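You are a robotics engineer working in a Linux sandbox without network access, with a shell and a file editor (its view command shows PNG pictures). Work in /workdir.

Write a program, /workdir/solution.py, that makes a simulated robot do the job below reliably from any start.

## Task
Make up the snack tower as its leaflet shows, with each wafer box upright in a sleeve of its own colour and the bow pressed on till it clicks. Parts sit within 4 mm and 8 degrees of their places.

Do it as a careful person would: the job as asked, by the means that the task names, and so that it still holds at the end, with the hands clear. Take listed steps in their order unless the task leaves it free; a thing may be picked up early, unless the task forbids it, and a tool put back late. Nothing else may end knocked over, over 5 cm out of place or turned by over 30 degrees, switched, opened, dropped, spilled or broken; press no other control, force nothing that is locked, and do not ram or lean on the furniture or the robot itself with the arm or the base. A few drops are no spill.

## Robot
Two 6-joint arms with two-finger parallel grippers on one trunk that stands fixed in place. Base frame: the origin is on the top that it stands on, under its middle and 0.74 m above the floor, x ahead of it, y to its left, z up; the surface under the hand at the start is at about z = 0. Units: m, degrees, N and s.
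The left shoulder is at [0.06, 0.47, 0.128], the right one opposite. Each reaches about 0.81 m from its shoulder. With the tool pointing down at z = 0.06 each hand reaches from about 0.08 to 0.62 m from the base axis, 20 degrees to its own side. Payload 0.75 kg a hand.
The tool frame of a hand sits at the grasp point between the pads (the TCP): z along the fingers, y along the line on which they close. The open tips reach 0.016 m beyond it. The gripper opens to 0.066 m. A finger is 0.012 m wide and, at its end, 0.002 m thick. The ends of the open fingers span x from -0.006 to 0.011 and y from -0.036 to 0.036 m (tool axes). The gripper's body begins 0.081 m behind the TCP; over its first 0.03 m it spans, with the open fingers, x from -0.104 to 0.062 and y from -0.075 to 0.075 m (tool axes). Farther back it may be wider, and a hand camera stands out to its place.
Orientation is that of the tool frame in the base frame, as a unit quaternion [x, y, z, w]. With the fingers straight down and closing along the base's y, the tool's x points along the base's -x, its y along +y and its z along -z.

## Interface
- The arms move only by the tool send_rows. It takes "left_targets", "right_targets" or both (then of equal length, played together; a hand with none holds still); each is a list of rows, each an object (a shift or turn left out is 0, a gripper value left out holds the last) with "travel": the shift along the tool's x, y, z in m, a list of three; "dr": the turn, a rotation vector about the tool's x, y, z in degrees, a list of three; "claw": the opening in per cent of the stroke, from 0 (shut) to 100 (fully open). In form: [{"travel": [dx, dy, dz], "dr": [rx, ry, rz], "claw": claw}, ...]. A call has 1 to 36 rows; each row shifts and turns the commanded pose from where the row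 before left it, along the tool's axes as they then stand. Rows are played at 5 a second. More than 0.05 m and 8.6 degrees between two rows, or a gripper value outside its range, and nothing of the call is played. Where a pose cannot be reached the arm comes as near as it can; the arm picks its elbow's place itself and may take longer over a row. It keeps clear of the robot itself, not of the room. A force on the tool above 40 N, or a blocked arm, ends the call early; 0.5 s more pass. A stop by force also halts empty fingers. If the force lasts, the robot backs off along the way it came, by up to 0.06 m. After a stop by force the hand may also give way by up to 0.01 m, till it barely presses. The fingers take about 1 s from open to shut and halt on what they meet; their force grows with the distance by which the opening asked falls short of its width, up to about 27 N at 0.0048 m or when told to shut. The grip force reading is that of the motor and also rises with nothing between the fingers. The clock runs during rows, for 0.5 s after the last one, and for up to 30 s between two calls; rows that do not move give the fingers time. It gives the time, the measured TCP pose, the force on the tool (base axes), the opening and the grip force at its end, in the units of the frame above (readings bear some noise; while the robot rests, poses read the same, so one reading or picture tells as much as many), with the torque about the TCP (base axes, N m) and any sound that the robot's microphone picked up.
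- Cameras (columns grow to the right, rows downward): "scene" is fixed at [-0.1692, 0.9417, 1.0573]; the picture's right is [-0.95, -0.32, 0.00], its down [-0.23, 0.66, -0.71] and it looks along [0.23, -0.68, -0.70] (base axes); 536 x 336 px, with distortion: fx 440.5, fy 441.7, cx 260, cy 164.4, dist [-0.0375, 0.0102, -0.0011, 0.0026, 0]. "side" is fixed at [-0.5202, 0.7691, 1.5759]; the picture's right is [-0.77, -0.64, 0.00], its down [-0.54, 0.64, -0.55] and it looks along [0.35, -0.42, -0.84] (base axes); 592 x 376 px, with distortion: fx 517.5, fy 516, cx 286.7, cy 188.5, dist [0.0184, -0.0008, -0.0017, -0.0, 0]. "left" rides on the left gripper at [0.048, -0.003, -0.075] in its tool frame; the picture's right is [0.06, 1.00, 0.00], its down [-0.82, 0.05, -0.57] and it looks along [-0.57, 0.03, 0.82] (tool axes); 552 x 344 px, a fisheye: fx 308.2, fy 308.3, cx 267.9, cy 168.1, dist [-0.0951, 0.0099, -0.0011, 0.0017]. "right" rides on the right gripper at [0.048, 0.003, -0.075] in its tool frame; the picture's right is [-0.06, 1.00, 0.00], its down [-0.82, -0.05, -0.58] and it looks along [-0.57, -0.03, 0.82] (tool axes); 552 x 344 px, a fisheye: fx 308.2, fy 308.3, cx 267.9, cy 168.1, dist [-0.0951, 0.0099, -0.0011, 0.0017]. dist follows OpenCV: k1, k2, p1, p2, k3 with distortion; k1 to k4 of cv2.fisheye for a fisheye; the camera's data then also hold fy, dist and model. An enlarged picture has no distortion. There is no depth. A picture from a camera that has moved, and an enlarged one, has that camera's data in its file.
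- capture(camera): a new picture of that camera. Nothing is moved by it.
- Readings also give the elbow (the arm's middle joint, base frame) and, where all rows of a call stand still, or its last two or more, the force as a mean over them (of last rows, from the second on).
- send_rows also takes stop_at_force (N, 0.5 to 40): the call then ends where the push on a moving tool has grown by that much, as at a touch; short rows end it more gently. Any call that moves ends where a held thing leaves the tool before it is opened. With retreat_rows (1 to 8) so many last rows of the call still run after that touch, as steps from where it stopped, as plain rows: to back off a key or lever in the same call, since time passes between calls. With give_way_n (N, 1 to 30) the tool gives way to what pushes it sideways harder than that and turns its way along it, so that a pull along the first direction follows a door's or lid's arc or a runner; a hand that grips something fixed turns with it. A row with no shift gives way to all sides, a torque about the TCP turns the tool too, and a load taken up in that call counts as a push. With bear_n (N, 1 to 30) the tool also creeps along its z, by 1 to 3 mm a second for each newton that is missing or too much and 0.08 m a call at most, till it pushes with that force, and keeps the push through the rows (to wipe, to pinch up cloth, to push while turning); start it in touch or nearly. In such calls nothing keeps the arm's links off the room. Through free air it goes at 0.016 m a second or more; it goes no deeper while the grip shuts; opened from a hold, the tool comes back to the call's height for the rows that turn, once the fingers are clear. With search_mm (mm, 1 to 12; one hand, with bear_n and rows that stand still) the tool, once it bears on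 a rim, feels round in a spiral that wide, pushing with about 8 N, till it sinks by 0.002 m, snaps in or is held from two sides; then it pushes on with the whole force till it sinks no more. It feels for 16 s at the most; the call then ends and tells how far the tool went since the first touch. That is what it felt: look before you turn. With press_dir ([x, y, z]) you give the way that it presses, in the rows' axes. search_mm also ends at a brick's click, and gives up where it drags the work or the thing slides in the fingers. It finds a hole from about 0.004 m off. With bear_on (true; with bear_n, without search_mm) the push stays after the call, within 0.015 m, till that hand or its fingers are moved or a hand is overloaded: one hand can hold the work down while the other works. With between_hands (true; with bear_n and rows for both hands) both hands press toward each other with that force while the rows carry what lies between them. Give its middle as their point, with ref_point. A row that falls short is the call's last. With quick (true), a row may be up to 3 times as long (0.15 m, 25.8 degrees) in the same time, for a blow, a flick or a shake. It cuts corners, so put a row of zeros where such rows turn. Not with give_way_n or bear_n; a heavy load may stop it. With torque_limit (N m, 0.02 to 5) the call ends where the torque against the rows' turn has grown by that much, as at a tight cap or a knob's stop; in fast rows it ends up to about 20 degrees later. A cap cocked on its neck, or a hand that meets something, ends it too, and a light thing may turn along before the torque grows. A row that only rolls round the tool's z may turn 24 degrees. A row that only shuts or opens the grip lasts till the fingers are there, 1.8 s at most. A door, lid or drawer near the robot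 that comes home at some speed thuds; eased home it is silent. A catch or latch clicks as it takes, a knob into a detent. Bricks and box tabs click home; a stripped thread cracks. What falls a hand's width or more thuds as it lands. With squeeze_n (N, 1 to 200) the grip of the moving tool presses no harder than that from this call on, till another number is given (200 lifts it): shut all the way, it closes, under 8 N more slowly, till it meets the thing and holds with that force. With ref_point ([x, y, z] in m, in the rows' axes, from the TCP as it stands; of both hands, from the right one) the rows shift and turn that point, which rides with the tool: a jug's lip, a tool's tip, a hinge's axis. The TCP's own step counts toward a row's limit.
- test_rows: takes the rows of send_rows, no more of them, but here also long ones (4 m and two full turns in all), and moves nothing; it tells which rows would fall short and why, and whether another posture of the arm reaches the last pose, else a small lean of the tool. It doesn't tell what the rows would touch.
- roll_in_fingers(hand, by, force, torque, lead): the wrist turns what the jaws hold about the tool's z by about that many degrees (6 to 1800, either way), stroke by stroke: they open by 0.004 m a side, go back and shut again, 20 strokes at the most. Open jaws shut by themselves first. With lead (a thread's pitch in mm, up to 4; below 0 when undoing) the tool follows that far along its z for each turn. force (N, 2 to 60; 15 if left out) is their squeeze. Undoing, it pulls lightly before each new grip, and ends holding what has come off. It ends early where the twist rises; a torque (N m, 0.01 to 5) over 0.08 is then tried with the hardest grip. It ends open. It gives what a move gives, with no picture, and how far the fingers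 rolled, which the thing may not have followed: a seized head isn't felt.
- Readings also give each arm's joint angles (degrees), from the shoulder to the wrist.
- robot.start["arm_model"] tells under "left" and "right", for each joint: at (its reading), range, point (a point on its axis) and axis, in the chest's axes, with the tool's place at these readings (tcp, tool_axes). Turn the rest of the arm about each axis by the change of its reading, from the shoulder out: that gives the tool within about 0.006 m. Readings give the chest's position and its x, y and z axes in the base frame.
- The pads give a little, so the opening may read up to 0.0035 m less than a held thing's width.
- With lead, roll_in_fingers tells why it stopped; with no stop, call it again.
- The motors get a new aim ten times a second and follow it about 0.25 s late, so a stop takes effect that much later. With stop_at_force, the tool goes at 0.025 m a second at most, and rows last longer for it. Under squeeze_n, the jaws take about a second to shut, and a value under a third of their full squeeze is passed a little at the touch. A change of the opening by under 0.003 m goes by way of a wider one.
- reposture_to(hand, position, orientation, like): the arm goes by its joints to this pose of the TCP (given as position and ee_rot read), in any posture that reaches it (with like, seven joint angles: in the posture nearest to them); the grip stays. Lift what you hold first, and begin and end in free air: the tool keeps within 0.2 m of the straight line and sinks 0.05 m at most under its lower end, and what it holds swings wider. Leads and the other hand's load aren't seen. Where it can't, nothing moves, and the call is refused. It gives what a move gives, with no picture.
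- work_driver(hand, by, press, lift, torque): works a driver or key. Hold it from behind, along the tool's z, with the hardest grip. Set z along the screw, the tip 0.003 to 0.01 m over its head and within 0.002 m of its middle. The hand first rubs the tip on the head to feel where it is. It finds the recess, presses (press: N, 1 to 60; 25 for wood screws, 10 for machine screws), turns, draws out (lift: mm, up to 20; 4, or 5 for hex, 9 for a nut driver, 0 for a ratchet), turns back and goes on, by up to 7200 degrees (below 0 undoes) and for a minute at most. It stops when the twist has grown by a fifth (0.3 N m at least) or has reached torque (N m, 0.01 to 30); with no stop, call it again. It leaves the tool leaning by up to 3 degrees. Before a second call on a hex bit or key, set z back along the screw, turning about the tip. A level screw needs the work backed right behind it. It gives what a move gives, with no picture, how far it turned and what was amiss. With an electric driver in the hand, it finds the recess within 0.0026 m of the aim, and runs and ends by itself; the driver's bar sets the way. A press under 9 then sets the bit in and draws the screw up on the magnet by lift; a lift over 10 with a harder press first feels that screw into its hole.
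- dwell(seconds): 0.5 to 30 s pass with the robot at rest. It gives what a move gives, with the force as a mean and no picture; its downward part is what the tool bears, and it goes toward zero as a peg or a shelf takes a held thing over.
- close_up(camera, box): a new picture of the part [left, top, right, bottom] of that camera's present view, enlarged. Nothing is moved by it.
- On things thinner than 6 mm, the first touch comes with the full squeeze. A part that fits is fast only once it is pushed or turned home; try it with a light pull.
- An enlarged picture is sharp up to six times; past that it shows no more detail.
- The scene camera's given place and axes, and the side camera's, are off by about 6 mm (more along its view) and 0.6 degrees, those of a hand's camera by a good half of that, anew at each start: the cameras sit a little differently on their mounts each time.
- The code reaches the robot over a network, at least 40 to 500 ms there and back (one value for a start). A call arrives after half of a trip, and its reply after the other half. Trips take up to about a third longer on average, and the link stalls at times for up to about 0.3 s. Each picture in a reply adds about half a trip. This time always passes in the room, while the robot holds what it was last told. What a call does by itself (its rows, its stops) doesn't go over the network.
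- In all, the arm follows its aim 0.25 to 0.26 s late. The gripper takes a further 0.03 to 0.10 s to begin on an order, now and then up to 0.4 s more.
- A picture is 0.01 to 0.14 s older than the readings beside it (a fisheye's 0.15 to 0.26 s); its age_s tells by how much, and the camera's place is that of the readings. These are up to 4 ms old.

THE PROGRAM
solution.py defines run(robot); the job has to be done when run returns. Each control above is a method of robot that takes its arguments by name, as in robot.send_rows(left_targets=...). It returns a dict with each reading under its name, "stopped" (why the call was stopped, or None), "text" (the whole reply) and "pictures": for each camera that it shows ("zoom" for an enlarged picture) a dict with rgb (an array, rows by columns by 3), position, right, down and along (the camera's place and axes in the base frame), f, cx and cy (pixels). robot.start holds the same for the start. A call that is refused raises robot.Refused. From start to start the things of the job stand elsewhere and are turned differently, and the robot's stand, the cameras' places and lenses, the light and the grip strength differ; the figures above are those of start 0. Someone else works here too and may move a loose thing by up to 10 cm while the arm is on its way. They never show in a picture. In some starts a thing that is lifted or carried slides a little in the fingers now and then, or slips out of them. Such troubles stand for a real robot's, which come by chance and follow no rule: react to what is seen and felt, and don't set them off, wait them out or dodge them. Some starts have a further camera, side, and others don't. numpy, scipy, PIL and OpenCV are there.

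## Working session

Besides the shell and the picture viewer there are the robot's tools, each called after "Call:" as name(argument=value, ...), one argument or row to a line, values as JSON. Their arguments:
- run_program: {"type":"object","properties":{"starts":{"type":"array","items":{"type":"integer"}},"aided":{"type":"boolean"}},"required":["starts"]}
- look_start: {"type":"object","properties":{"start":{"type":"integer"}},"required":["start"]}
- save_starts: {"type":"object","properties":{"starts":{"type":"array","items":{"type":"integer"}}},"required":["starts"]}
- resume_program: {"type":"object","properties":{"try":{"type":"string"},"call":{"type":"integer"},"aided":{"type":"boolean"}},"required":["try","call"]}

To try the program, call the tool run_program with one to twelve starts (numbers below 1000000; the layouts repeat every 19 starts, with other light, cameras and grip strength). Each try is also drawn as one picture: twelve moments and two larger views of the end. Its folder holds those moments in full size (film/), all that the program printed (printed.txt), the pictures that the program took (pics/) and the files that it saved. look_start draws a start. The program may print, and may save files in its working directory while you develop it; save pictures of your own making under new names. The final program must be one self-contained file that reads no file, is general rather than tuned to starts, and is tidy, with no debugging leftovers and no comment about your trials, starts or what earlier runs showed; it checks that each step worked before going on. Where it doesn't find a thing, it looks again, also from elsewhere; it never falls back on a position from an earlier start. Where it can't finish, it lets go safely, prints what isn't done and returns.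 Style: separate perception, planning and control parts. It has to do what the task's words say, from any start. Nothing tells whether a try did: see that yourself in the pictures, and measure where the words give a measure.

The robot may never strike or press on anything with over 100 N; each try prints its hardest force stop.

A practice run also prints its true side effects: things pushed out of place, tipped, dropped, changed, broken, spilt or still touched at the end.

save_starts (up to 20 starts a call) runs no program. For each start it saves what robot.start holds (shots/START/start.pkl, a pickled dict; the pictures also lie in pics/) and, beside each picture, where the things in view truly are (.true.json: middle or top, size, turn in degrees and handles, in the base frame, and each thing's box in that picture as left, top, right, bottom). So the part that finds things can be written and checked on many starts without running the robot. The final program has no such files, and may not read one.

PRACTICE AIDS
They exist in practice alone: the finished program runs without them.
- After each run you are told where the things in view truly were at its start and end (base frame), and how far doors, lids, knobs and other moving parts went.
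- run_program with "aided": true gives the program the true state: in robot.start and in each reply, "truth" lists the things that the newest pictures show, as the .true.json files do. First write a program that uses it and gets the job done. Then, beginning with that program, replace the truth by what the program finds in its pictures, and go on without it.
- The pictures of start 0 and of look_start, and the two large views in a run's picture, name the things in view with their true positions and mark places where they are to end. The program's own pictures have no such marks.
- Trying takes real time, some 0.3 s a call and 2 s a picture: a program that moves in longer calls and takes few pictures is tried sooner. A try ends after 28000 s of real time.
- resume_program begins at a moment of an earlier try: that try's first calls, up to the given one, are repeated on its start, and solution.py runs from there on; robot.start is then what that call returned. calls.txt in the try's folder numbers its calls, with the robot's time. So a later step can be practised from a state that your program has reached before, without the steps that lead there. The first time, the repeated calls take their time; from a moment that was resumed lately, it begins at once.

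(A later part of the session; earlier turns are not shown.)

```bash
cd /workdir; cut -c1-220 runs/027_start68/log.txt
```

```text
#359 t0 c2 next_move ==== right up[369.3 -258.9 45.5] w28 lean0 cost0.5 -> [218.0 -16.1 119.9] seat
#364 t679 c4 confirm up[369.3 -258.9 45.5] True q0.67 n204 [-2.5 0.2 -0.1 0.1 -0.2 -0.0]
#369 t686 c4 lower left -0.1 n3 F[1.1 0.8 3.6] op43.8 end [1.1 -1.5]
#371 t688 c4 set_fingers 0.0 -> 27.2 F22.3
#373 t690 c4 find_held q0.56 n148 [-1.3 0.2 -1.0 0.1 -0.1 -0.2] from [-1.6 0.0 -1.1 0.0 -0.2 0.0]
#375 t695 c6 find_held q0.50 n148 [-1.3 0.1 -0.9 0.1 -0.2 -0.1] from [-1.3 0.2 -1.0 0.1 -0.1 -0.2]
#378 t705 c9 sight_host q0.59 n203 [0.5 0.1 0.4 -0.4 0.4 -0.3]
#381 t720 c14 sight_host q0.60 n195 [0.7 -1.6 1.2 -1.0 -0.2 -0.3]
#381 t720 c15 find_held q0.55 n403 [0.5 4.2 -1.1 0.8 -0.3 -0.1] from [-1.3 0.1 -0.9 0.1 -0.2 -0.1]
#391 t733 c15 lower left 12.9 n8 F[3.9 8.6 5.5] op27.0 rim17 13:1.3 9:0.4 6:0.4 5:0.1 3:0.3 -0:0.4 -3:0.8 -4:0.8 -4:1.1
#393 t734 c16 find_held q0.50 n147 [-1.3 0.3 -0.9 0.3 -0.3 -0.1] from [-1.3 0.8 -0.9 0.8 -0.3 -0.1]
#396 t740 c19 sight_host q0.62 n190 [0.4 2.3 1.1 -0.7 -0.2 -0.4]
#399 t757 c23 sight_host q0.56 n245 [0.3 3.2 0.0 -0.4 0.2 -0.2]
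#399 t757 c24 find_held q0.54 n453 [-2.5 0.4 -1.4 1.1 0.2 -0.3] from [-1.3 0.3 -0.9 0.3 -0.3 -0.1]
#411 t771 c24 lower left 1.4 n12 F[4.0 10.0 3.3] op27.0 rim17 16:0.9 11:1.1 10:0.8 8:0.6 5:0.4 3:0.1 -0:0.2 -3:0.2 -5:1.0 -9:1.2 -11:1.3 -15:1.3 -15:1.3
#412 t771 c25 find_held q0.50 n148 [-1.4 0.4 -1.0 0.4 -0.1 -0.0] from [-1.7 1.0 -0.8 1.1 0.2 -0.3]
#416 t781 c26 check_seated q0.62 n188 miss [-0.6 1.0 0.5] 
#416 t781 c27 next_move ==== left bo[283.6 211.4 32.0] w40 lean-8 cost0.6 -> [216.8 -18.1 182.6] seat
#421 t794 c29 confirm bo[283.6 211.4 32.0] True q0.61 n34 [-0.0 -2.0 -1.2 0.0 -0.0 0.0]
#425 t799 c29 lower left 0.1 n3 F[0.7 -1.6 3.5] op55.2 end [-1.8 0.8]
#427 t801 c29 set_fingers 0.0 -> 39.0 F22.4
#429 t803 c29 find_held q0.52 n26 [-2.4 -0.1 4.8 -0.1 -1.0 0.0] from [-0.7 0.0 0.6 0.0 -0.4 0.0]
#431 t811 c31 find_held q0.61 n26 [-2.8 -0.1 6.4 -0.1 -1.2 0.0] from [-2.4 -0.1 4.8 -0.1 -1.0 0.0]
#434 t820 c34 sight_host q0.44 n248 [1.2 -0.2 0.5 0.9 0.6 -0.0]
#437 t834 c37 sight_host q0.65 n239 [-0.7 0.5 0.4 0.6 -0.3 0.3]
#437 t834 c37 find_held q0.51 n102 [-3.1 -1.6 0.3 0.0 -2.5 -0.0] from [-2.8 -0.1 6.4 -0.1 -1.2 0.0]
#437 t834 c37 find_stem q0.59 n25 [-1.3 -0.5 -1.5 -0.9 2.1 0.1]
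#448 t847 c37 lower left 1.0 n9 F[3.8 -12.6 6.3] op38.7 rim10 13:0.7 10:0.7 6:0.7 2:0.6 0:0.7 -2:0.6 -5:0.4 -8:0.1 -9:1.0 -9:1.1
#449 t848 c37 SOUND heard: snap
#449 t848 c37 lower left -0.0 n1 F[4.1 -12.3 4.9] op38.7 end [-0.4 0.0]
#454 t863 c42 next_move ==== right tu[228.2 -375.3 38.0] w22 lean0 cost0.6 -> [233.0 -62.1 154.9] seat
#459 t877 c44 confirm tu[228.2 -375.3 38.0] True q0.69 n49 [-1.1 1.7 -0.3 -0.0 -0.1 -0.0]
#464 t883 c44 lower left -1.0 n3 F[-0.3 -0.4 4.3] op38.0 end [0.2 -0.8]
#465 t884 c44 set_fingers 0.0 -> 20.9 F16.8
#467 t886 c44 find_held q0.62 n26 [-1.0 0.6 -2.0 -0.2 0.1 0.0] from [-0.3 0.0 -2.0 0.0 -0.4 0.0]
#469 t891 c45 sight_host q0.53 n87 [-0.4 1.2 6.8 -0.5 0.2 -0.2]
#469 t891 c45 find_held q0.65 n29 [-1.7 0.4 -0.7 -0.2 0.0 0.0] from [-1.0 0.6 -2.0 -0.2 0.1 0.0]
#471 t894 c46 sight_host q0.58 n79 [-0.2 -0.2 1.8 -0.2 0.4 -0.1]
#471 t894 c47 find_held q0.42 n23 [-1.8 0.3 -0.6 -0.2 0.7 0.0] from [-1.7 0.4 -0.7 -0.2 0.0 0.0]
#487 t912 c47 lower left 1.1 n13 F[4.4 7.2 2.2] op20.9 rim21 13:0.5 9:0.9 8:0.5 5:0.6 1:0.4 -2:0.9 -5:1.1 -6:0.7 -8:0.8 -11:0.7 -14:0.6 -17:0.7 -20:0.5 -20:0.5
#488 t912 c48 find_held q0.68 n5 [-1.7 0.2 -0.5 -0.2 0.7 0.0] from [-1.8 0.3 -0.6 -0.2 0.7 0.0]
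#491 t917 c48 sight_host q0.60 n85 [0.4 0.9 -0.0 -0.2 0.4 -0.2]
#491 t917 c48 check_seated q0.59 n42 miss [-0.1 -1.0 -2.8] 
#491 t917 c51 next_move ==== right tu[313.0 -378.6 38.0] w22 lean0 cost0.6 -> [173.7 -29.7 163.9] seat
#495 t926 c52 confirm tu[313.0 -378.6 38.0] True q0.75 n48 [-1.2 1.3 -2.2 -0.0 0.3 -0.0]
#499 t932 c52 lower left -1.0 n3 F[-0.4 0.1 3.7] op37.9 end [-3.1 1.0]
#502 t936 c52 set_fingers 0.0 -> 20.9 F16.3
#504 t937 c53 find_held q0.73 n30 [-0.1 -0.0 -1.7 -1.2 -0.3 -0.0] from [-0.3 0.0 -0.7 0.0 -0.2 0.0]
#507 t949 c54 sight_host q0.48 n82 [1.5 0.1 0.4 0.3 0.3 -0.1]
#507 t949 c54 find_held q0.73 n30 [-0.0 -0.2 -1.7 -1.2 -0.5 -0.0] from [-0.1 -0.0 -1.7 -1.2 -0.3 -0.0]
#509 t952 c54 sight_host q0.61 n69 [-0.1 -0.9 -0.5 0.3 0.5 0.3]
#509 t952 c55 find_held q0.47 n25 [0.3 -0.2 -2.0 -1.1 -0.8 -0.0] from [-0.0 -0.2 -1.7 -1.2 -0.5 -0.0]
#509 t952 c55 settle [2.1 1.0 -2.5]
#519 t964 c55 lower left 17.4 n10 F[1.1 6.6 7.2] op21.0 rim21 12:2.3 7:2.4 7:2.2 6:0.3 3:1.2 3:1.1 1:0.3 -1:0.9 -2:0.9 -3:0.6 -4:0.6
#521 t965 c55 sight_host q0.58 n80 [-0.2 -0.4 0.0 0.3 0.5 -1.0]
#521 t965 c56 find_held q0.50 n28 [0.6 -0.3 -0.9 -0.9 -0.8 -0.0] from [0.3 -0.2 -2.0 -1.1 -0.8 -0.0]
#537 t983 c56 lower left 2.0 n15 F[1.7 7.2 2.9] op21.0 rim21 13:1.2 9:3.8 7:1.6 7:1.6 7:0.5 3:0.3 1:0.2 -2:0.2 -5:0.2 -6:0.2 -8:0.5 -11:0.8 -14:0.8 -16:0.7 -19:0.6 -19:0.7
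#538 t983 c56 find_held q0.51 n13 [0.5 -0.2 -0.8 -0.9 -0.9 -0.0] from [0.6 -0.3 -0.9 -0.9 -0.8 -0.0]
#541 t987 c57 sight_host q0.57 n88 [0.4 0.1 0.2 0.3 0.5 -0.9]
#541 t987 c57 check_seated q0.58 n40 miss [-0.7 0.3 -2.9] 
#541 t987 c59 next_move ==== right tu[83.0 -269.3 38.0] w22 lean-9 cost0.8 -> [265.3 -3.9 163.4] seat
#545 t997 c60 confirm tu[83.0 -269.3 38.0] True q0.68 n48 [0.4 0.1 -0.3 0.3 -0.1 0.0]
#549 t1002 c60 lower left -0.8 n3 F[0.5 -0.4 2.9] op37.9 end [-0.7 -1.4]
#551 t1005 c60 set_fingers 0.0 -> 20.9 F16.6
#553 t1007 c60 find_held q0.64 n32 [-4.0 -0.4 2.9 -0.5 2.6 0.1] from [-0.7 0.0 0.7 0.0 0.3 0.0]
#555 t1012 c61 sight_host q0.80 n46 [-3.0 -1.4 0.1 0.2 -0.1 -0.5]
#555 t1012 c62 find_held q0.58 n34 [-3.3 -0.5 6.7 -0.3 2.5 0.0] from [-4.0 -0.4 2.9 -0.5 2.6 0.1]
#557 t1015 c63 sight_host q0.81 n25 [0.1 -0.0 -0.2 -0.0 0.0 0.4]
#557 t1015 c63 find_held q0.57 n20 [-2.6 -0.3 6.0 -0.3 3.7 0.1] from [-3.3 -0.5 6.7 -0.3 2.5 0.0]
#571 t1031 c63 lower left -3.2 n13 F[5.1 11.8 4.7] op20.9 rim21 13:0.4 8:0.5 5:0.4 1:0.5 -5:0.5 -7:0.2 -9:0.0 -12:0.3 -16:0.1 -18:0.3 -22:0.4 -23:0.5 -24:0.3 -24:0.4
#572 t1031 c64 find_held q0.00 n0 [-2.6 -0.3 6.0 -0.3 3.7 0.1] from [-2.6 -0.3 6.0 -0.3 3.7 0.1]
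#575 t1036 c64 sight_host q0.85 n24 [-0.6 -0.2 0.4 0.0 -0.0 -0.5] FAILED
#575 t1036 c64 check_seated q0.74 n26 miss [0.7 -0.3 -3.3] 
#575 t1036 c65 next_move ==== right tu[154.7 -370.6 38.0] w22 lean7 cost1.3 -> [204.0 27.2 163.6] seat
#579 t1044 c66 confirm tu[154.7 -370.6 38.0] True q0.60 n49 [1.1 0.8 -2.0 0.1 0.1 -0.1]
#583 t1049 c66 lower left -0.6 n3 F[-0.4 0.3 3.9] op38.2 end [-1.1 -0.9]
#585 t1052 c66 set_fingers 0.0 -> 20.8 F17.0
#587 t1053 c67 find_held q0.65 n29 [-0.3 -0.1 0.8 0.9 1.0 0.1] from [0.8 0.0 0.9 0.0 0.3 0.0]
#589 t1060 c68 sight_host q0.53 n159 [0.6 1.9 -0.2 0.1 0.2 0.4]
#589 t1060 c68 find_held q0.71 n22 [-2.3 -0.0 2.8 0.9 1.9 0.1] from [-0.3 -0.1 0.8 0.9 1.0 0.1]
#591 t1064 c69 sight_host q0.64 n74 [0.1 -0.5 0.4 0.0 0.5 -0.2]
#591 t1064 c69 find_held q0.31 n30 [-1.9 0.0 2.0 1.0 1.9 0.1] from [-2.3 -0.0 2.8 0.9 1.9 0.1]
#609 t1084 c69 lower left -2.9 n15 F[4.5 9.6 3.0] op20.8 rim21 13:2.1 7:2.1 8:1.7 5:1.1 5:1.1 5:0.5 1:0.7 -1:1.0 -6:0.8 -8:1.1 -9:1.2 -12:1.4 -15:1.2 -20:1.3 -23:0.9 -24:1.1
#610 t1084 c70 find_held q0.61 n21 [-1.6 0.0 2.2 0.9 3.3 0.1] from [-1.9 0.0 2.0 1.0 1.9 0.1]
#613 t1088 c70 sight_host q0.59 n100 [0.2 0.2 -0.5 -0.0 0.1 -0.4]
#613 t1088 c70 check_seated q0.69 n43 miss [0.3 -0.8 -2.1] 
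#630 t1132 c81 review_tower q0.46 n2152 0.89 0.84 0.87 0.70 0.92 0.40 0.90 0.92 0.93 0.95 0.90
#634 t1139 c81 END 111111111111
```

Call:
run_program(
  starts=[76,81,82,83,84,85,86,87],
)

```text
start 76: the program ran to its end; ended at 1462 s after 765 calls; force stops 4, the hardest at 40 N; side effects: none; picture: runs/028_start76/film.png
truly, at the start (base frame, m): tower base middle [0.224, 0.015, 0.073], turned -90.0 degrees; wafer box middle [0.229, 0.36, 0.048], turned 92.0 degrees; wafer box middle [0.48, 0.32, 0.008], turned -73.0 degrees; wafer box middle [0.309, 0.289, 0.057], turned -45.0 degrees; wafer box middle [0.396, 0.141, 0.057], turned -71.0 degrees; wafer box middle [0.02, 0.206, 0.022], turned 179.0 degrees; wafer box middle [0.055, 0.273, 0.048], turned -165.0 degrees; upper tier middle [0.342, -0.262, 0.046], turned 90.0 degrees; sweet tube middle [0.104, -0.329, 0.038], turned 106.0 degrees; sweet tube middle [0.005, -0.2, 0.038], turned 41.0 degrees; sweet tube middle [0.175, -0.359, 0.038], turned 157.0 degrees; sweet tube middle [0.082, -0.2, 0.038], turned -149.0 degrees; ribbon bow middle [0.376, 0.02, 0.033], turned -171.0 degrees; tower kit board middle [0.259, 0.015, 0.011], turned -90.0 degrees; tower leaflet middle [0.529, 0.015, 0.133], turned -90.0 degrees; yellow duster middle [0.315, 0.485, 0.014]
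truly, at the end (base frame, m): tower base middle [0.224, 0.014, 0.073], turned -90.0 degrees; wafer box middle [0.161, 0.015, 0.065], turned 90.0 degrees; wafer box middle [0.191, 0.069, 0.065], turned -150.0 degrees; wafer box middle [0.255, 0.07, 0.065], turned -30.0 degrees; wafer box middle [0.192, -0.042, 0.065], turned 150.0 degrees; wafer box middle [0.256, -0.042, 0.065], turned -150.0 degrees; wafer box middle [0.287, 0.015, 0.065], turned -90.0 degrees; upper tier middle [0.224, 0.014, 0.156], turned 179.0 degrees; sweet tube middle [0.192, 0.048, 0.162], turned -77.0 degrees; sweet tube middle [0.19, -0.019, 0.162], turned -18.0 degrees; sweet tube middle [0.258, 0.047, 0.162], turned 39.0 degrees; sweet tube middle [0.257, -0.02, 0.162], turned 76.0 degrees; ribbon bow middle [0.224, 0.014, 0.205], turned -121.0 degrees; yellow duster middle [0.315, 0.485, 0.014]; red dishcloth middle [0.348, -0.464, 0.019]

start 81: the program ran to its end; ended at 1297 s after 774 calls; force stops 0; side effects: none; picture: runs/028_start81/film.png
truly, at the start (base frame, m): tower base middle [0.253, 0.018, 0.073], turned 4.0 degrees; wafer box middle [0.242, 0.243, 0.057], turned -149.0 degrees; wafer box middle [0.285, 0.326, 0.057], turned 94.0 degrees; wafer box middle [0.302, 0.153, 0.057], turned 157.0 degrees; wafer box middle [0.22, 0.301, 0.057], turned 69.0 degrees; wafer box middle [0.11, 0.196, 0.057], turned -130.0 degrees; wafer box middle [0.042, 0.285, 0.008], turned 103.0 degrees; upper tier middle [0.32, -0.194, 0.046], turned -177.0 degrees; sweet tube middle [0.182, -0.243, 0.047], turned 59.0 degrees; sweet tube middle [0.139, -0.327, 0.038], turned 130.0 degrees; sweet tube middle [-0.003, -0.115, 0.038], turned 8.0 degrees;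 sweet tube middle [0.177, -0.395, 0.038], turned 42.0 degrees; ribbon bow middle [0.422, 0.298, 0.024], turned 166.0 degrees; tower kit board middle [0.259, 0.015, 0.011], turned -90.0 degrees; yellow duster middle [0.315, 0.485, 0.014]; tower leaflet middle [0.529, 0.015, 0.133], turned -90.0 degrees
truly, at the end (base frame, m): tower base middle [0.253, 0.017, 0.073], turned 4.0 degrees; wafer box middle [0.305, 0.053, 0.065], turned -56.0 degrees; wafer box middle [0.248, 0.081, 0.065], turned -176.0 degrees; wafer box middle [0.196, 0.044, 0.065], turned 64.0 degrees; wafer box middle [0.201, -0.019, 0.065], turned -56.0 degrees; wafer box middle [0.258, -0.047, 0.065], turned -176.0 degrees; wafer box middle [0.311, -0.011, 0.065], turned 64.0 degrees; upper tier middle [0.253, 0.017, 0.156], turned 6.0 degrees; sweet tube middle [0.223, -0.02, 0.162], turned 53.0 degrees; sweet tube middle [0.282, 0.054, 0.162], turned 5.0 degrees; sweet tube middle [0.289, -0.013, 0.162], turned 7.0 degrees; sweet tube middle [0.216, 0.046, 0.162], turned 121.0 degrees; ribbon bow middle [0.253, 0.017, 0.205], turned 107.0 degrees; yellow duster middle [0.315, 0.485, 0.014]; red dishcloth middle [0.348, -0.464, 0.019]

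start 82: the program ran to its end; ended at 1116 s after 669 calls; force stops 0; side effects: none; picture: runs/028_start82/film.png
truly, at the start (base frame, m): tower base middle [0.212, 0.002, 0.073], turned -169.0 degrees; wafer box middle [0.534, 0.306, 0.048], turned -108.0 degrees; wafer box middle [0.088, 0.327, 0.048], turned 105.0 degrees; wafer box middle [0.074, 0.139, 0.022], turned -89.0 degrees; wafer box middle [0.262, 0.254, 0.057], turned 142.0 degrees; wafer box middle [0.371, 0.11, 0.057], turned -164.0 degrees; wafer box middle [0.535, 0.239, 0.008], turned 85.0 degrees; upper tier middle [0.364, -0.26, 0.046], turned -90.0 degrees; sweet tube middle [0.168, -0.194, 0.047], turned -34.0 degrees; sweet tube middle [0.259, -0.186, 0.047], turned -156.0 degrees; sweet tube middle [0.452, -0.105, 0.047], turned -127.0 degrees; sweet tube middle [0.341, -0.374, 0.038], turned 104.0 degrees; ribbon bow middle [0.442, 0.114, 0.033], turned -91.0 degrees; tower kit board middle [0.309, -0.035, 0.011], turned -90.0 degrees; tower leaflet middle [0.585, -0.039, 0.133], turned -90.0 degrees; yellow duster middle [0.364, 0.435, 0.014]
truly, at the end (base frame, m): tower base middle [0.212, 0.001, 0.073], turned -169.0 degrees; wafer box middle [0.272, -0.02, 0.065], turned 71.0 degrees; wafer box middle [0.151, 0.023, 0.065], turned 71.0 degrees; wafer box middle [0.199, 0.063, 0.065], turned 11.0 degrees; wafer box middle [0.259, 0.043, 0.065], turned -49.0 degrees; wafer box middle [0.163, -0.041, 0.065], turned 131.0 degrees; wafer box middle [0.223, -0.062, 0.065], turned -169.0 degrees; upper tier middle [0.211, 0.0, 0.156], turned 100.0 degrees; sweet tube middle [0.173, 0.027, 0.162], turned 44.0 degrees; sweet tube middle [0.185, -0.038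, 0.162], turned -154.0 degrees; sweet tube middle [0.238, 0.039, 0.162], turned -111.0 degrees; sweet tube middle [0.25, -0.026, 0.162], turned -75.0 degrees; ribbon bow middle [0.211, 0.0, 0.205], turned -131.0 degrees; yellow duster middle [0.364, 0.435, 0.014]; red dishcloth middle [0.398, -0.514, 0.019]

start 83: the program ran to its end; ended at 1943 s after 987 calls; force stops 0; side effects: none; picture: runs/028_start83/film.png
truly, at the start (base frame, m): tower base middle [0.274, -0.035, 0.073], turned -90.0 degrees; wafer box middle [0.175, 0.141, 0.057], turned 107.0 degrees; wafer box middle [0.315, 0.361, 0.015], turned 162.0 degrees; wafer box middle [0.449, 0.276, 0.057], turned -48.0 degrees; wafer box middle [0.232, 0.358, 0.048], turned -48.0 degrees; wafer box middle [0.264, 0.216, 0.057], turned 61.0 degrees; wafer box middle [0.162, 0.26, 0.057], turned -35.0 degrees; upper tier middle [0.364, -0.26, 0.046], turned -90.0 degrees; sweet tube middle [0.114, -0.32, 0.011], turned 90.0 degrees; sweet tube middle [0.425, -0.118, 0.047], turned 159.0 degrees; sweet tube middle [0.243, -0.273, 0.047], turned 38.0 degrees; sweet tube middle [0.204, -0.379, 0.038], turned 95.0 degrees; ribbon bow middle [0.248, 0.146, 0.033], turned 155.0 degrees; tower kit board middle [0.309, -0.035, 0.011], turned -90.0 degrees; yellow duster middle [0.365, 0.435, 0.013]; tower leaflet middle [0.579, -0.051, 0.133], turned -88.0 degrees
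truly, at the end (base frame, m): tower base middle [0.273, -0.037, 0.073], turned -89.0 degrees; wafer box middle [0.305, 0.018, 0.065], turned -29.0 degrees; wafer box middle [0.242, -0.094, 0.065], turned 151.0 degrees; wafer box middle [0.21, -0.038, 0.065], turned 89.0 degrees; wafer box middle [0.241, 0.018, 0.065], turned -149.0 degrees; wafer box middle [0.305, -0.092, 0.065], turned -149.0 degrees; wafer box middle [0.337, -0.036, 0.065], turned 91.0 degrees; upper tier middle [0.273, -0.038, 0.156], turned -90.0 degrees; sweet tube middle [0.306, -0.005, 0.162], turned 133.0 degrees; sweet tube middle [0.306, -0.071, 0.162], turned -179.0 degrees; sweet tube middle [0.239, -0.071, 0.162], turned 30.0 degrees; sweet tube middle [0.24, -0.004, 0.162], turned 77.0 degrees; ribbon bow middle [0.273, -0.038, 0.205], turned -87.0 degrees; yellow duster middle [0.365, 0.435, 0.013]; red dishcloth middle [0.398, -0.514, 0.019]

start 84: the program ran to its end; ended at 1458 s after 855 calls; force stops 0; side effects: none; picture: runs/028_start84/film.png
truly, at the start (base frame, m): tower base middle [0.324, 0.015, 0.073], turned -90.0 degrees; wafer box middle [0.189, 0.419, 0.008], turned 24.0 degrees; wafer box middle [0.332, 0.315, 0.057], turned 61.0 degrees; wafer box middle [0.123, 0.163, 0.048], turned 108.0 degrees; wafer box middle [0.226, 0.269, 0.057], turned -70.0 degrees; wafer box middle [0.146, 0.268, 0.048], turned -94.0 degrees; wafer box middle [0.492, 0.211, 0.057], turned 72.0 degrees; upper tier middle [0.388, -0.298, 0.046], turned -89.0 degrees; sweet tube middle [0.461, -0.057, 0.047], turned -126.0 degrees; sweet tube middle [0.161, -0.014, 0.038], turned -178.0 degrees; sweet tube middle [0.229, -0.193, 0.047], turned -15.0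 degrees; sweet tube middle [0.149, -0.197, 0.038], turned -99.0 degrees; ribbon bow middle [0.405, -0.133, 0.033], turned -81.0 degrees; tower kit board middle [0.359, 0.015, 0.011], turned -90.0 degrees; tower leaflet middle [0.624, 0.064, 0.133], turned -89.0 degrees; yellow duster middle [0.414, 0.486, 0.014]
truly, at the end (base frame, m): tower base middle [0.323, 0.013, 0.073], turned -90.0 degrees; wafer box middle [0.356, -0.042, 0.065], turned 30.0 degrees; wafer box middle [0.291, -0.043, 0.065], turned -30.0 degrees; wafer box middle [0.26, 0.013, 0.065], turned 90.0 degrees; wafer box middle [0.292, 0.068, 0.065], turned -149.0 degrees; wafer box middle [0.356, 0.068, 0.065], turned 150.0 degrees; wafer box middle [0.388, 0.012, 0.065], turned -90.0 degrees; upper tier middle [0.323, 0.013, 0.156], turned 0.0 degrees; sweet tube middle [0.357, 0.046, 0.162], turned -115.0 degrees; sweet tube middle [0.29, 0.047, 0.162], turned -140.0 degrees; sweet tube middle [0.357, -0.021, 0.162], turned 35.0 degrees; sweet tube middle [0.289, -0.02, 0.162], turned -124.0 degrees; ribbon bow middle [0.323, 0.013, 0.205], turned -76.0 degrees; yellow duster middle [0.414, 0.486, 0.014]; red dishcloth middle [0.448, -0.464, 0.019]; orange t-shirt middle [0.12, -0.746, 0.026]

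start 85: the program ran to its end; ended at 525 s after 270 calls; force stops 0; side effects: none; picture: runs/028_start85/film.png
truly, at the start (base frame, m): tower base middle [0.214, 0.043, 0.073], turned 83.0 degrees; wafer box middle [0.38, 0.068, 0.057], turned -110.0 degrees; wafer box middle [0.247, 0.193, 0.057], turned 74.0 degrees; wafer box middle [0.403, 0.003, 0.057], turned -47.0 degrees; wafer box middle [0.09, 0.314, 0.008], turned 75.0 degrees; wafer box middle [0.164, 0.212, 0.057], turned -83.0 degrees; wafer box middle [0.369, 0.246, 0.057], turned 41.0 degrees; upper tier middle [0.35, -0.284, 0.046], turned 104.0 degrees; sweet tube middle [0.305, -0.137, 0.047], turned 139.0 degrees; sweet tube middle [0.098, -0.264, 0.038], turned -11.0 degrees; sweet tube middle [0.065, -0.145, 0.038], turned -140.0 degrees; sweet tube middle [0.11, -0.189, 0.011], turned 91.0 degrees; ribbon bow middle [0.454, 0.278, 0.033], turned -90.0 degrees; tower kit board middle [0.309, 0.015, 0.011], turned -90.0 degrees; tower leaflet middle [0.576, 0.031, 0.133], turned -90.0 degrees; yellow duster middle [0.364, 0.485, 0.014]
truly, at the end (base frame, m): tower base middle [0.214, 0.043, 0.073], turned 83.0 degrees; wafer box middle [0.175, -0.006, 0.065], turned 143.0 degrees; wafer box middle [0.151, 0.052, 0.065], turned 83.0 degrees; wafer box middle [0.19, 0.102, 0.065], turned 23.0 degrees; wafer box middle [0.09, 0.314, 0.008], turned 75.0 degrees; wafer box middle [0.277, 0.036, 0.065], turned -98.0 degrees; wafer box middle [0.252, 0.094, 0.065], turned 143.0 degrees; upper tier middle [0.35, -0.284, 0.046], turned 104.0 degrees; sweet tube middle [0.305, -0.137, 0.047], turned 139.0 degrees; sweet tube middle [0.098, -0.264, 0.038], turned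 -11.0 degrees; sweet tube middle [0.065, -0.145, 0.038], turned -140.0 degrees; sweet tube middle [0.11, -0.189, 0.011], turned 91.0 degrees; ribbon bow middle [0.454, 0.278, 0.033], turned -90.0 degrees; tower kit board middle [0.309, 0.015, 0.011], turned -90.0 degrees; tower leaflet middle [0.576, 0.031, 0.133], turned -90.0 degrees; yellow duster middle [0.364, 0.485, 0.014]

start 86: the program ran to its end; ended at 1572 s after 766 calls; force stops 0; side effects: none; picture: runs/028_start86/film.png
truly, at the start (base frame, m): tower base middle [0.259, 0.046, 0.073], turned 165.0 degrees; wafer box middle [0.166, 0.203, 0.057], turned 42.0 degrees; wafer box middle [0.308, 0.41, 0.014], turned -17.0 degrees; wafer box middle [0.456, 0.266, 0.057], turned 124.0 degrees; wafer box middle [0.196, 0.393, 0.008], turned 5.0 degrees; wafer box middle [0.358, 0.301, 0.057], turned -113.0 degrees; wafer box middle [0.267, 0.219, 0.057], turned -82.0 degrees; upper tier middle [0.364, -0.21, 0.046], turned -90.0 degrees; sweet tube middle [0.182, -0.364, 0.011], turned -19.0 degrees; sweet tube middle [0.259, -0.237, 0.047], turned 94.0 degrees; sweet tube middle [0.215, -0.33, 0.038], turned -61.0 degrees; sweet tube middle [0.366, -0.324, 0.038], turned -27.0 degrees; ribbon bow middle [0.433, -0.081, 0.033], turned -152.0 degrees; tower kit board middle [0.309, 0.015, 0.011], turned -90.0 degrees; tower leaflet middle [0.573, -0.015, 0.133], turned -90.0 degrees; yellow duster middle [0.364, 0.486, 0.013]
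truly, at the end (base frame, m): tower base middle [0.259, 0.046, 0.073], turned 165.0 degrees; wafer box middle [0.304, 0.0, 0.065], turned -135.0 degrees; wafer box middle [0.243, -0.017, 0.065], turned -16.0 degrees; wafer box middle [0.275, 0.108, 0.065], turned 165.0 degrees; wafer box middle [0.214, 0.092, 0.065], turned 46.0 degrees; wafer box middle [0.198, 0.029, 0.065], turned 105.0 degrees; wafer box middle [0.321, 0.062, 0.065], turned 105.0 degrees; upper tier middle [0.259, 0.046, 0.156], turned 76.0 degrees; sweet tube middle [0.234, 0.086, 0.162], turned -3.0 degrees; sweet tube middle [0.283, 0.006, 0.162], turned 149.0 degrees; sweet tube middle [0.3, 0.071, 0.162], turned 76.0 degrees; sweet tube middle [0.218, 0.022, 0.162], turned -24.0 degrees; ribbon bow middle [0.259, 0.046, 0.205], turned -118.0 degrees; yellow duster middle [0.364, 0.486, 0.013]; red dishcloth middle [0.398, -0.464, 0.019]; orange t-shirt middle [0.07, -0.746, 0.026]

start 87: the program ran to its end; ended at 1215 s after 673 calls; force stops 0; side effects: none; picture: runs/028_start87/film.png
truly, at the start (base frame, m): tower base middle [0.218, -0.018, 0.073], turned -117.0 degrees; wafer box middle [0.37, 0.271, 0.057], turned -114.0 degrees; wafer box middle [0.178, 0.358, 0.02], turned -10.0 degrees; wafer box middle [0.09, 0.171, 0.048], turned -21.0 degrees; wafer box middle [0.194, 0.423, 0.008], turned 165.0 degrees; wafer box middle [0.427, 0.058, 0.057], turned -124.0 degrees; wafer box middle [0.501, 0.278, 0.048], turned 71.0 degrees; upper tier middle [0.364, -0.26, 0.046], turned -90.0 degrees; sweet tube middle [0.151, -0.368, 0.038], turned 90.0 degrees; sweet tube middle [0.307, -0.378, 0.038], turned 107.0 degrees; sweet tube middle [0.08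, -0.268, 0.038], turned 33.0 degrees; sweet tube middle [0.223, -0.373, 0.038], turned -70.0 degrees; ribbon bow middle [0.285, 0.21, 0.033], turned 123.0 degrees; tower kit board middle [0.309, -0.035, 0.011], turned -90.0 degrees; tower leaflet middle [0.581, -0.045, 0.133], turned -89.0 degrees; yellow duster middle [0.365, 0.435, 0.014]
truly, at the end (base frame, m): tower base middle [0.218, -0.018, 0.073], turned -117.0 degrees; wafer box middle [0.161, 0.01, 0.065], turned 62.0 degrees; wafer box middle [0.214, 0.046, 0.065], turned -177.0 degrees; wafer box middle [0.272, 0.016, 0.065], turned 122.0 degrees; wafer box middle [0.275, -0.048, 0.065], turned -117.0 degrees; wafer box middle [0.222, -0.082, 0.065], turned -177.0 degrees; wafer box middle [0.164, -0.053, 0.065], turned -57.0 degrees; upper tier middle [0.218, -0.018, 0.156], turned 152.0 degrees; sweet tube middle [0.204, 0.027, 0.162], turned -31.0 degrees; sweet tube middle [0.231, -0.063, 0.162], turned 131.0 degrees; sweet tube middle [0.173, -0.031, 0.162], turned 115.0 degrees; sweet tube middle [0.262, -0.004, 0.162], turned 148.0 degrees; ribbon bow middle [0.218, -0.018, 0.205], turned -21.0 degrees; yellow duster middle [0.365, 0.435, 0.014]; red dishcloth middle [0.398, -0.514, 0.019]
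```

```bash
cd /workdir; cat mon.txt | awk 'NR%3==0' | tr '\n' ';'; echo; for s in 76 81 82 83 84 85 86 87; do echo "== $s"; grep -E "PRINT|STOP|take_stock|REFUSED|END|Traceback" runs/028_start$s/log.txt | cut -c1-250; done
```

```text
04:36:18 1139 0  0.35;04:42:19 1500 0  2.49;04:48:19 1688 0  3.25;04:54:20 1527 0  1.31;05:00:20 1550 0  1.29;05:06:20 1169 0  0.69;05:12:20 561 0  0.18;
== 76
#68 t151 c65 take_stock base [226.7 16.2 8.2] -89.8; gr[482.0 323.4 8.2]L gr[55.9 274.8 47.5] gr[398.6 142.9 56.5] or[310.2 290.3 56.5] or[20.0 206.4 22.8]L or[230.1 362.5 47.5] tu[106.6 -328.1 38.0] tu[178.1 -359.0 38.0] tu[84.8 -198.3 38.0] tu[7.6 
#216 t385 c90 STOP send_rows stopped in row 9 (left hand): the force on the tool passed its limit at 40 N (the readings are from after the stop); the commanded pose is now the measured one
#216 t385 c90 PRINT Trying again: the left arm stopped: stopped in row 9 (left hand): the force on the tool passed its limit at 40 N (the readings are from after the stop); the commanded pose is now the measured one. 
#257 t475 c124 take_stock base [225.7 15.3 10.6] -89.6; gr[481.9 322.5 8.6]L or[20.4 206.2 22.3]L tu[106.1 -328.4 38.0] tu[177.5 -358.4 38.0] tu[84.8 -201.0 38.0] tu[8.8 -200.5 38.0] up[344.7 -260.0 45.5] bo[377.5 20.9 32.0] missing [0, 0, 0, 0, 0] f
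#259 t498 c126 STOP send_rows stopped in row 12 (left hand): the force on the tool passed its limit at 40 N (the readings are from after the stop); the commanded pose is now the measured one
#259 t498 c126 PRINT Trying again: the left arm stopped: stopped in row 12 (left hand): the force on the tool passed its limit at 40 N (the readings are from after the stop); the commanded pose is now the measured one. 
#300 t585 c160 take_stock base [227.2 16.2 9.1] -89.5; gr[481.8 324.3 8.9]L or[21.1 206.6 22.2]L tu[108.3 -329.3 38.0] tu[178.4 -358.6 38.0] tu[85.7 -198.8 38.0] tu[8.9 -198.8 38.0] up[344.9 -261.3 45.5] bo[379.2 22.0 32.0] missing [0, 0, 0, 0, 0] fi
#302 t608 c162 STOP send_rows stopped in row 14 (left hand): the force on the tool passed its limit at 40 N (the readings are from after the stop); the commanded pose is now the measured one
#302 t608 c162 PRINT Trying again: the left arm stopped: stopped in row 14 (left hand): the force on the tool passed its limit at 40 N (the readings are from after the stop); the commanded pose is now the measured one. 
#343 t693 c194 take_stock base [225.6 15.5 9.5] -89.4; gr[481.4 323.3 8.3]L or[19.8 206.4 22.2]L tu[105.7 -326.5 38.0] tu[177.3 -356.2 38.0] tu[83.9 -197.6 38.0] tu[6.4 -198.5 38.0] up[345.3 -259.2 45.5] bo[377.5 23.0 32.0] missing [0, 0, 0, 0, 0] fi
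#345 t715 c195 STOP send_rows stopped in row 12 (left hand): the force on the tool passed its limit at 40 N (the readings are from after the stop); the commanded pose is now the measured one
#345 t715 c195 PRINT Trying again: the left arm stopped: stopped in row 12 (left hand): the force on the tool passed its limit at 40 N (the readings are from after the stop); the commanded pose is now the measured one. 
#386 t808 c227 take_stock base [227.2 16.3 10.4] -89.7; gr[482.1 323.1 8.8]L or[20.8 207.4 22.5]L tu[108.5 -328.0 38.0] tu[179.6 -357.6 38.0] tu[85.7 -198.4 38.0] tu[8.9 -198.5 38.0] up[346.5 -260.6 45.5] bo[378.7 22.1 32.0] missing [0, 0, 0, 0, 0] f
#765 t1462 c321 END 111111111111 rss 408
== 81
#70 t156 c69 take_stock base [260.5 17.4 8.1] 4.5; gr[290.5 325.6 56.5] gr[46.1 283.1 8.3]L gr[225.0 300.5 56.5] or[115.4 194.7 56.5] or[247.5 242.9 56.5] or[308.3 152.3 56.5] tu[186.7 -397.1 38.0] tu[147.6 -328.0 38.0] tu[190.6 -243.0 47.0] tu[3.6 -
#417 t636 c126 PRINT Trying again: the green box does not go into its place. 
#469 t748 c160 take_stock base [261.5 17.4 10.2] 4.8; tu[188.5 -394.9 38.0] tu[145.7 -327.1 38.0] tu[188.8 -242.4 47.0] tu[1.9 -116.4 38.0] up[326.6 -194.1 45.5] bo[428.3 298.5 23.0] gr[32.0 221.5 47.5] missing [0, 0, 0, 0, 0] filled 111110000000
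#774 t1297 c252 END 111111111111 rss 418
== 82
#68 t150 c66 take_stock base [219.2 7.0 7.9] -168.8; gr[542.2 244.7 8.6]L gr[270.0 259.6 56.5] gr[93.4 333.6 47.5] or[379.2 116.6 56.5] or[541.0 313.0 47.5] or[80.4 143.9 23.1]L tu[349.1 -369.8 38.0] tu[459.2 -100.1 47.0] tu[174.6 -190.2 47.0] tu[267
#669 t1116 c212 END 111111111111 rss 407
== 83
#70 t182 c69 take_stock base [273.3 -35.1 8.1] -89.5; gr[227.7 358.6 47.5] gr[310.6 361.4 14.9]L gr[157.8 259.1 56.5] or[445.2 278.2 56.5] or[259.4 215.6 56.5] or[171.7 140.5 56.5] tu[114.2 -320.4 11.4]L tu[205.3 -380.0 38.0] tu[243.3 -272.6 47.0] tu
#297 t621 c129 PRINT Trying again: the green box has swung too far in the fingers. 
#350 t752 c165 take_stock base [271.5 -37.3 10.0] -89.5; gr[309.5 361.5 15.5]L gr[157.2 259.2 56.5] or[259.4 215.5 56.5] tu[113.3 -320.1 12.3]L tu[204.3 -380.2 38.0] tu[242.3 -272.7 47.0] tu[423.5 -116.0 47.0] up[364.1 -258.8 45.5] bo[244.1 145.5 32.
#987 t1943 c310 END 111111111111 rss 417
== 84
#70 t160 c72 take_stock base [325.3 14.9 8.5] -90.1; gr[226.5 267.5 56.5] gr[491.8 211.0 56.5] gr[332.5 314.7 56.5] or[146.1 267.8 47.5] or[122.9 162.9 47.5] or[189.1 419.4 8.5]L tu[148.2 -197.0 38.0] tu[229.3 -191.4 47.0] tu[161.6 -14.6 38.0] tu[461
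#292 t486 c114 PRINT Trying again: the green box does not go into its place. 
#343 t603 c150 take_stock base [324.7 14.8 9.8] -89.7; gr[332.2 313.9 56.5] or[189.4 419.1 8.8]L tu[148.9 -197.5 38.0] tu[229.4 -193.1 47.0] tu[161.1 -13.9 38.0] tu[462.3 -57.8 47.0] up[388.0 -299.1 45.5] bo[404.3 -134.3 32.0] gr[494.5 209.6 56.5] mi
#855 t1458 c288 END 111111111111 rss 427
== 85
#66 t160 c67 take_stock base [210.8 43.8 8.4] 82.8; gr[84.5 315.2 8.9]L gr[365.2 249.3 56.5] gr[243.1 194.0 56.5] or[401.5 4.4 56.5] or[378.1 70.0 56.5] or[159.8 212.5 56.5] tu[107.6 -188.6 11.2]L tu[62.2 -145.3 38.0] tu[95.9 -263.5 38.0] tu[304.1 -1
#261 t480 c157 PRINT Trying again: the left camera finds no place to look from. 
#261 t480 c162 PRINT Trying again: the left arm finds no free way. 
#261 t480 c168 PRINT Trying again: the left arm finds no free way. 
#261 t480 c173 PRINT Trying again: the left arm finds no free way. 
#261 t480 c178 PRINT Trying again: the left arm finds no free way. 
#270 t525 c184 END 011011000000 rss 397
== 86
#68 t171 c68 take_stock base [262.6 47.6 7.8] 165.4; gr[308.9 412.9 13.8]L gr[196.2 395.5 8.2]L gr[269.0 220.3 56.5] or[458.6 270.0 56.5] or[167.5 203.5 56.5] or[359.5 303.6 56.5] tu[188.5 -363.5 11.8]L tu[221.7 -329.2 38.0] tu[372.8 -321.0 38.0] tu[
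#637 t1258 c219 STOP send_rows stopped in row 6 (right hand): the held thing left the tool; the commanded pose is now the measured one
#637 t1258 c219 PRINT Trying again: the right arm stopped: stopped in row 6 (right hand): the held thing left the tool; the commanded pose is now the measured one. 
#678 t1374 c251 take_stock base [262.9 47.1 9.2] 165.3; tu[75.7 -278.3 11.4]L missing [0, 0, 0, 0, 0] filled 111111110111
#766 t1572 c277 END 111111111111 rss 407
== 87
#66 t159 c64 take_stock base [218.5 -16.8 8.4] -116.7; gr[500.4 283.9 47.5] gr[176.3 360.8 17.1]L gr[190.2 426.1 11.2]L or[428.2 61.9 56.5] or[88.1 171.1 47.5] or[369.0 275.4 56.5] tu[155.0 -370.1 38.0] tu[227.6 -374.1 38.0] tu[311.7 -377.7 38.0] tu[
#673 t1215 c200 END 111111111111 rss 396
```

```bash
cd /workdir; ls; wc -l src/*.py; ls runs | tail -30
```

```text
__pycache__
a.txt
b.txt
bow_side.pkl
build.sh
cal.pkl
calib_tower.py
cols.py
data.py
dev.py
devlib.py
dump.py
ed.py
eng.py
errm.py
exp
fingerfit.py
found.pkl
held.pkl
ins_stats.py
mk_held.py
mon.sh
mon.txt
pics
runs
seat_poses.pkl
shots
sight.pkl
solution.py
src
src_020
src_021
src_027
start0
stats.py
t1.py
t2.py
t3.py
t_ab.py
t_ab2.py
t_ab3.py
t_ab4.py
t_aim.py
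t_b.py
t_body.py
t_bow.py
t_cal.py
t_cal2.py
t_cal3.py
t_col.py
t_ctl.py
t_dims.py
t_find.py
t_open.py
t_plan.py
t_poses.py
t_side.py
t_side2.py
t_stock.py
t_sync.py
t_tier.py
t_track.py
tower_fits.pkl
v
vis.py
   124 src/a_geometry.py
   179 src/b_kit.py
   110 src/c_robot.py
   278 src/d_vision.py
   117 src/e_calibration.py
   233 src/f_finding.py
   403 src/g_planning.py
   161 src/h_arm.py
   182 src/i_world.py
   473 src/j_job.py
  2260 total
020_start40
020_start49
020_start52
020_start54
020_start55
021_start51
021_start58
021_start59
021_start60
021_start68
021_start71
022_start4
023_start4
024_start12
024_start4
025_start12
025_start18
025_start4
026_start12
026_start18
026_start4
027_start68
028_start76
028_start81
028_start82
028_start83
028_start84
028_start85
028_start86
028_start87
```

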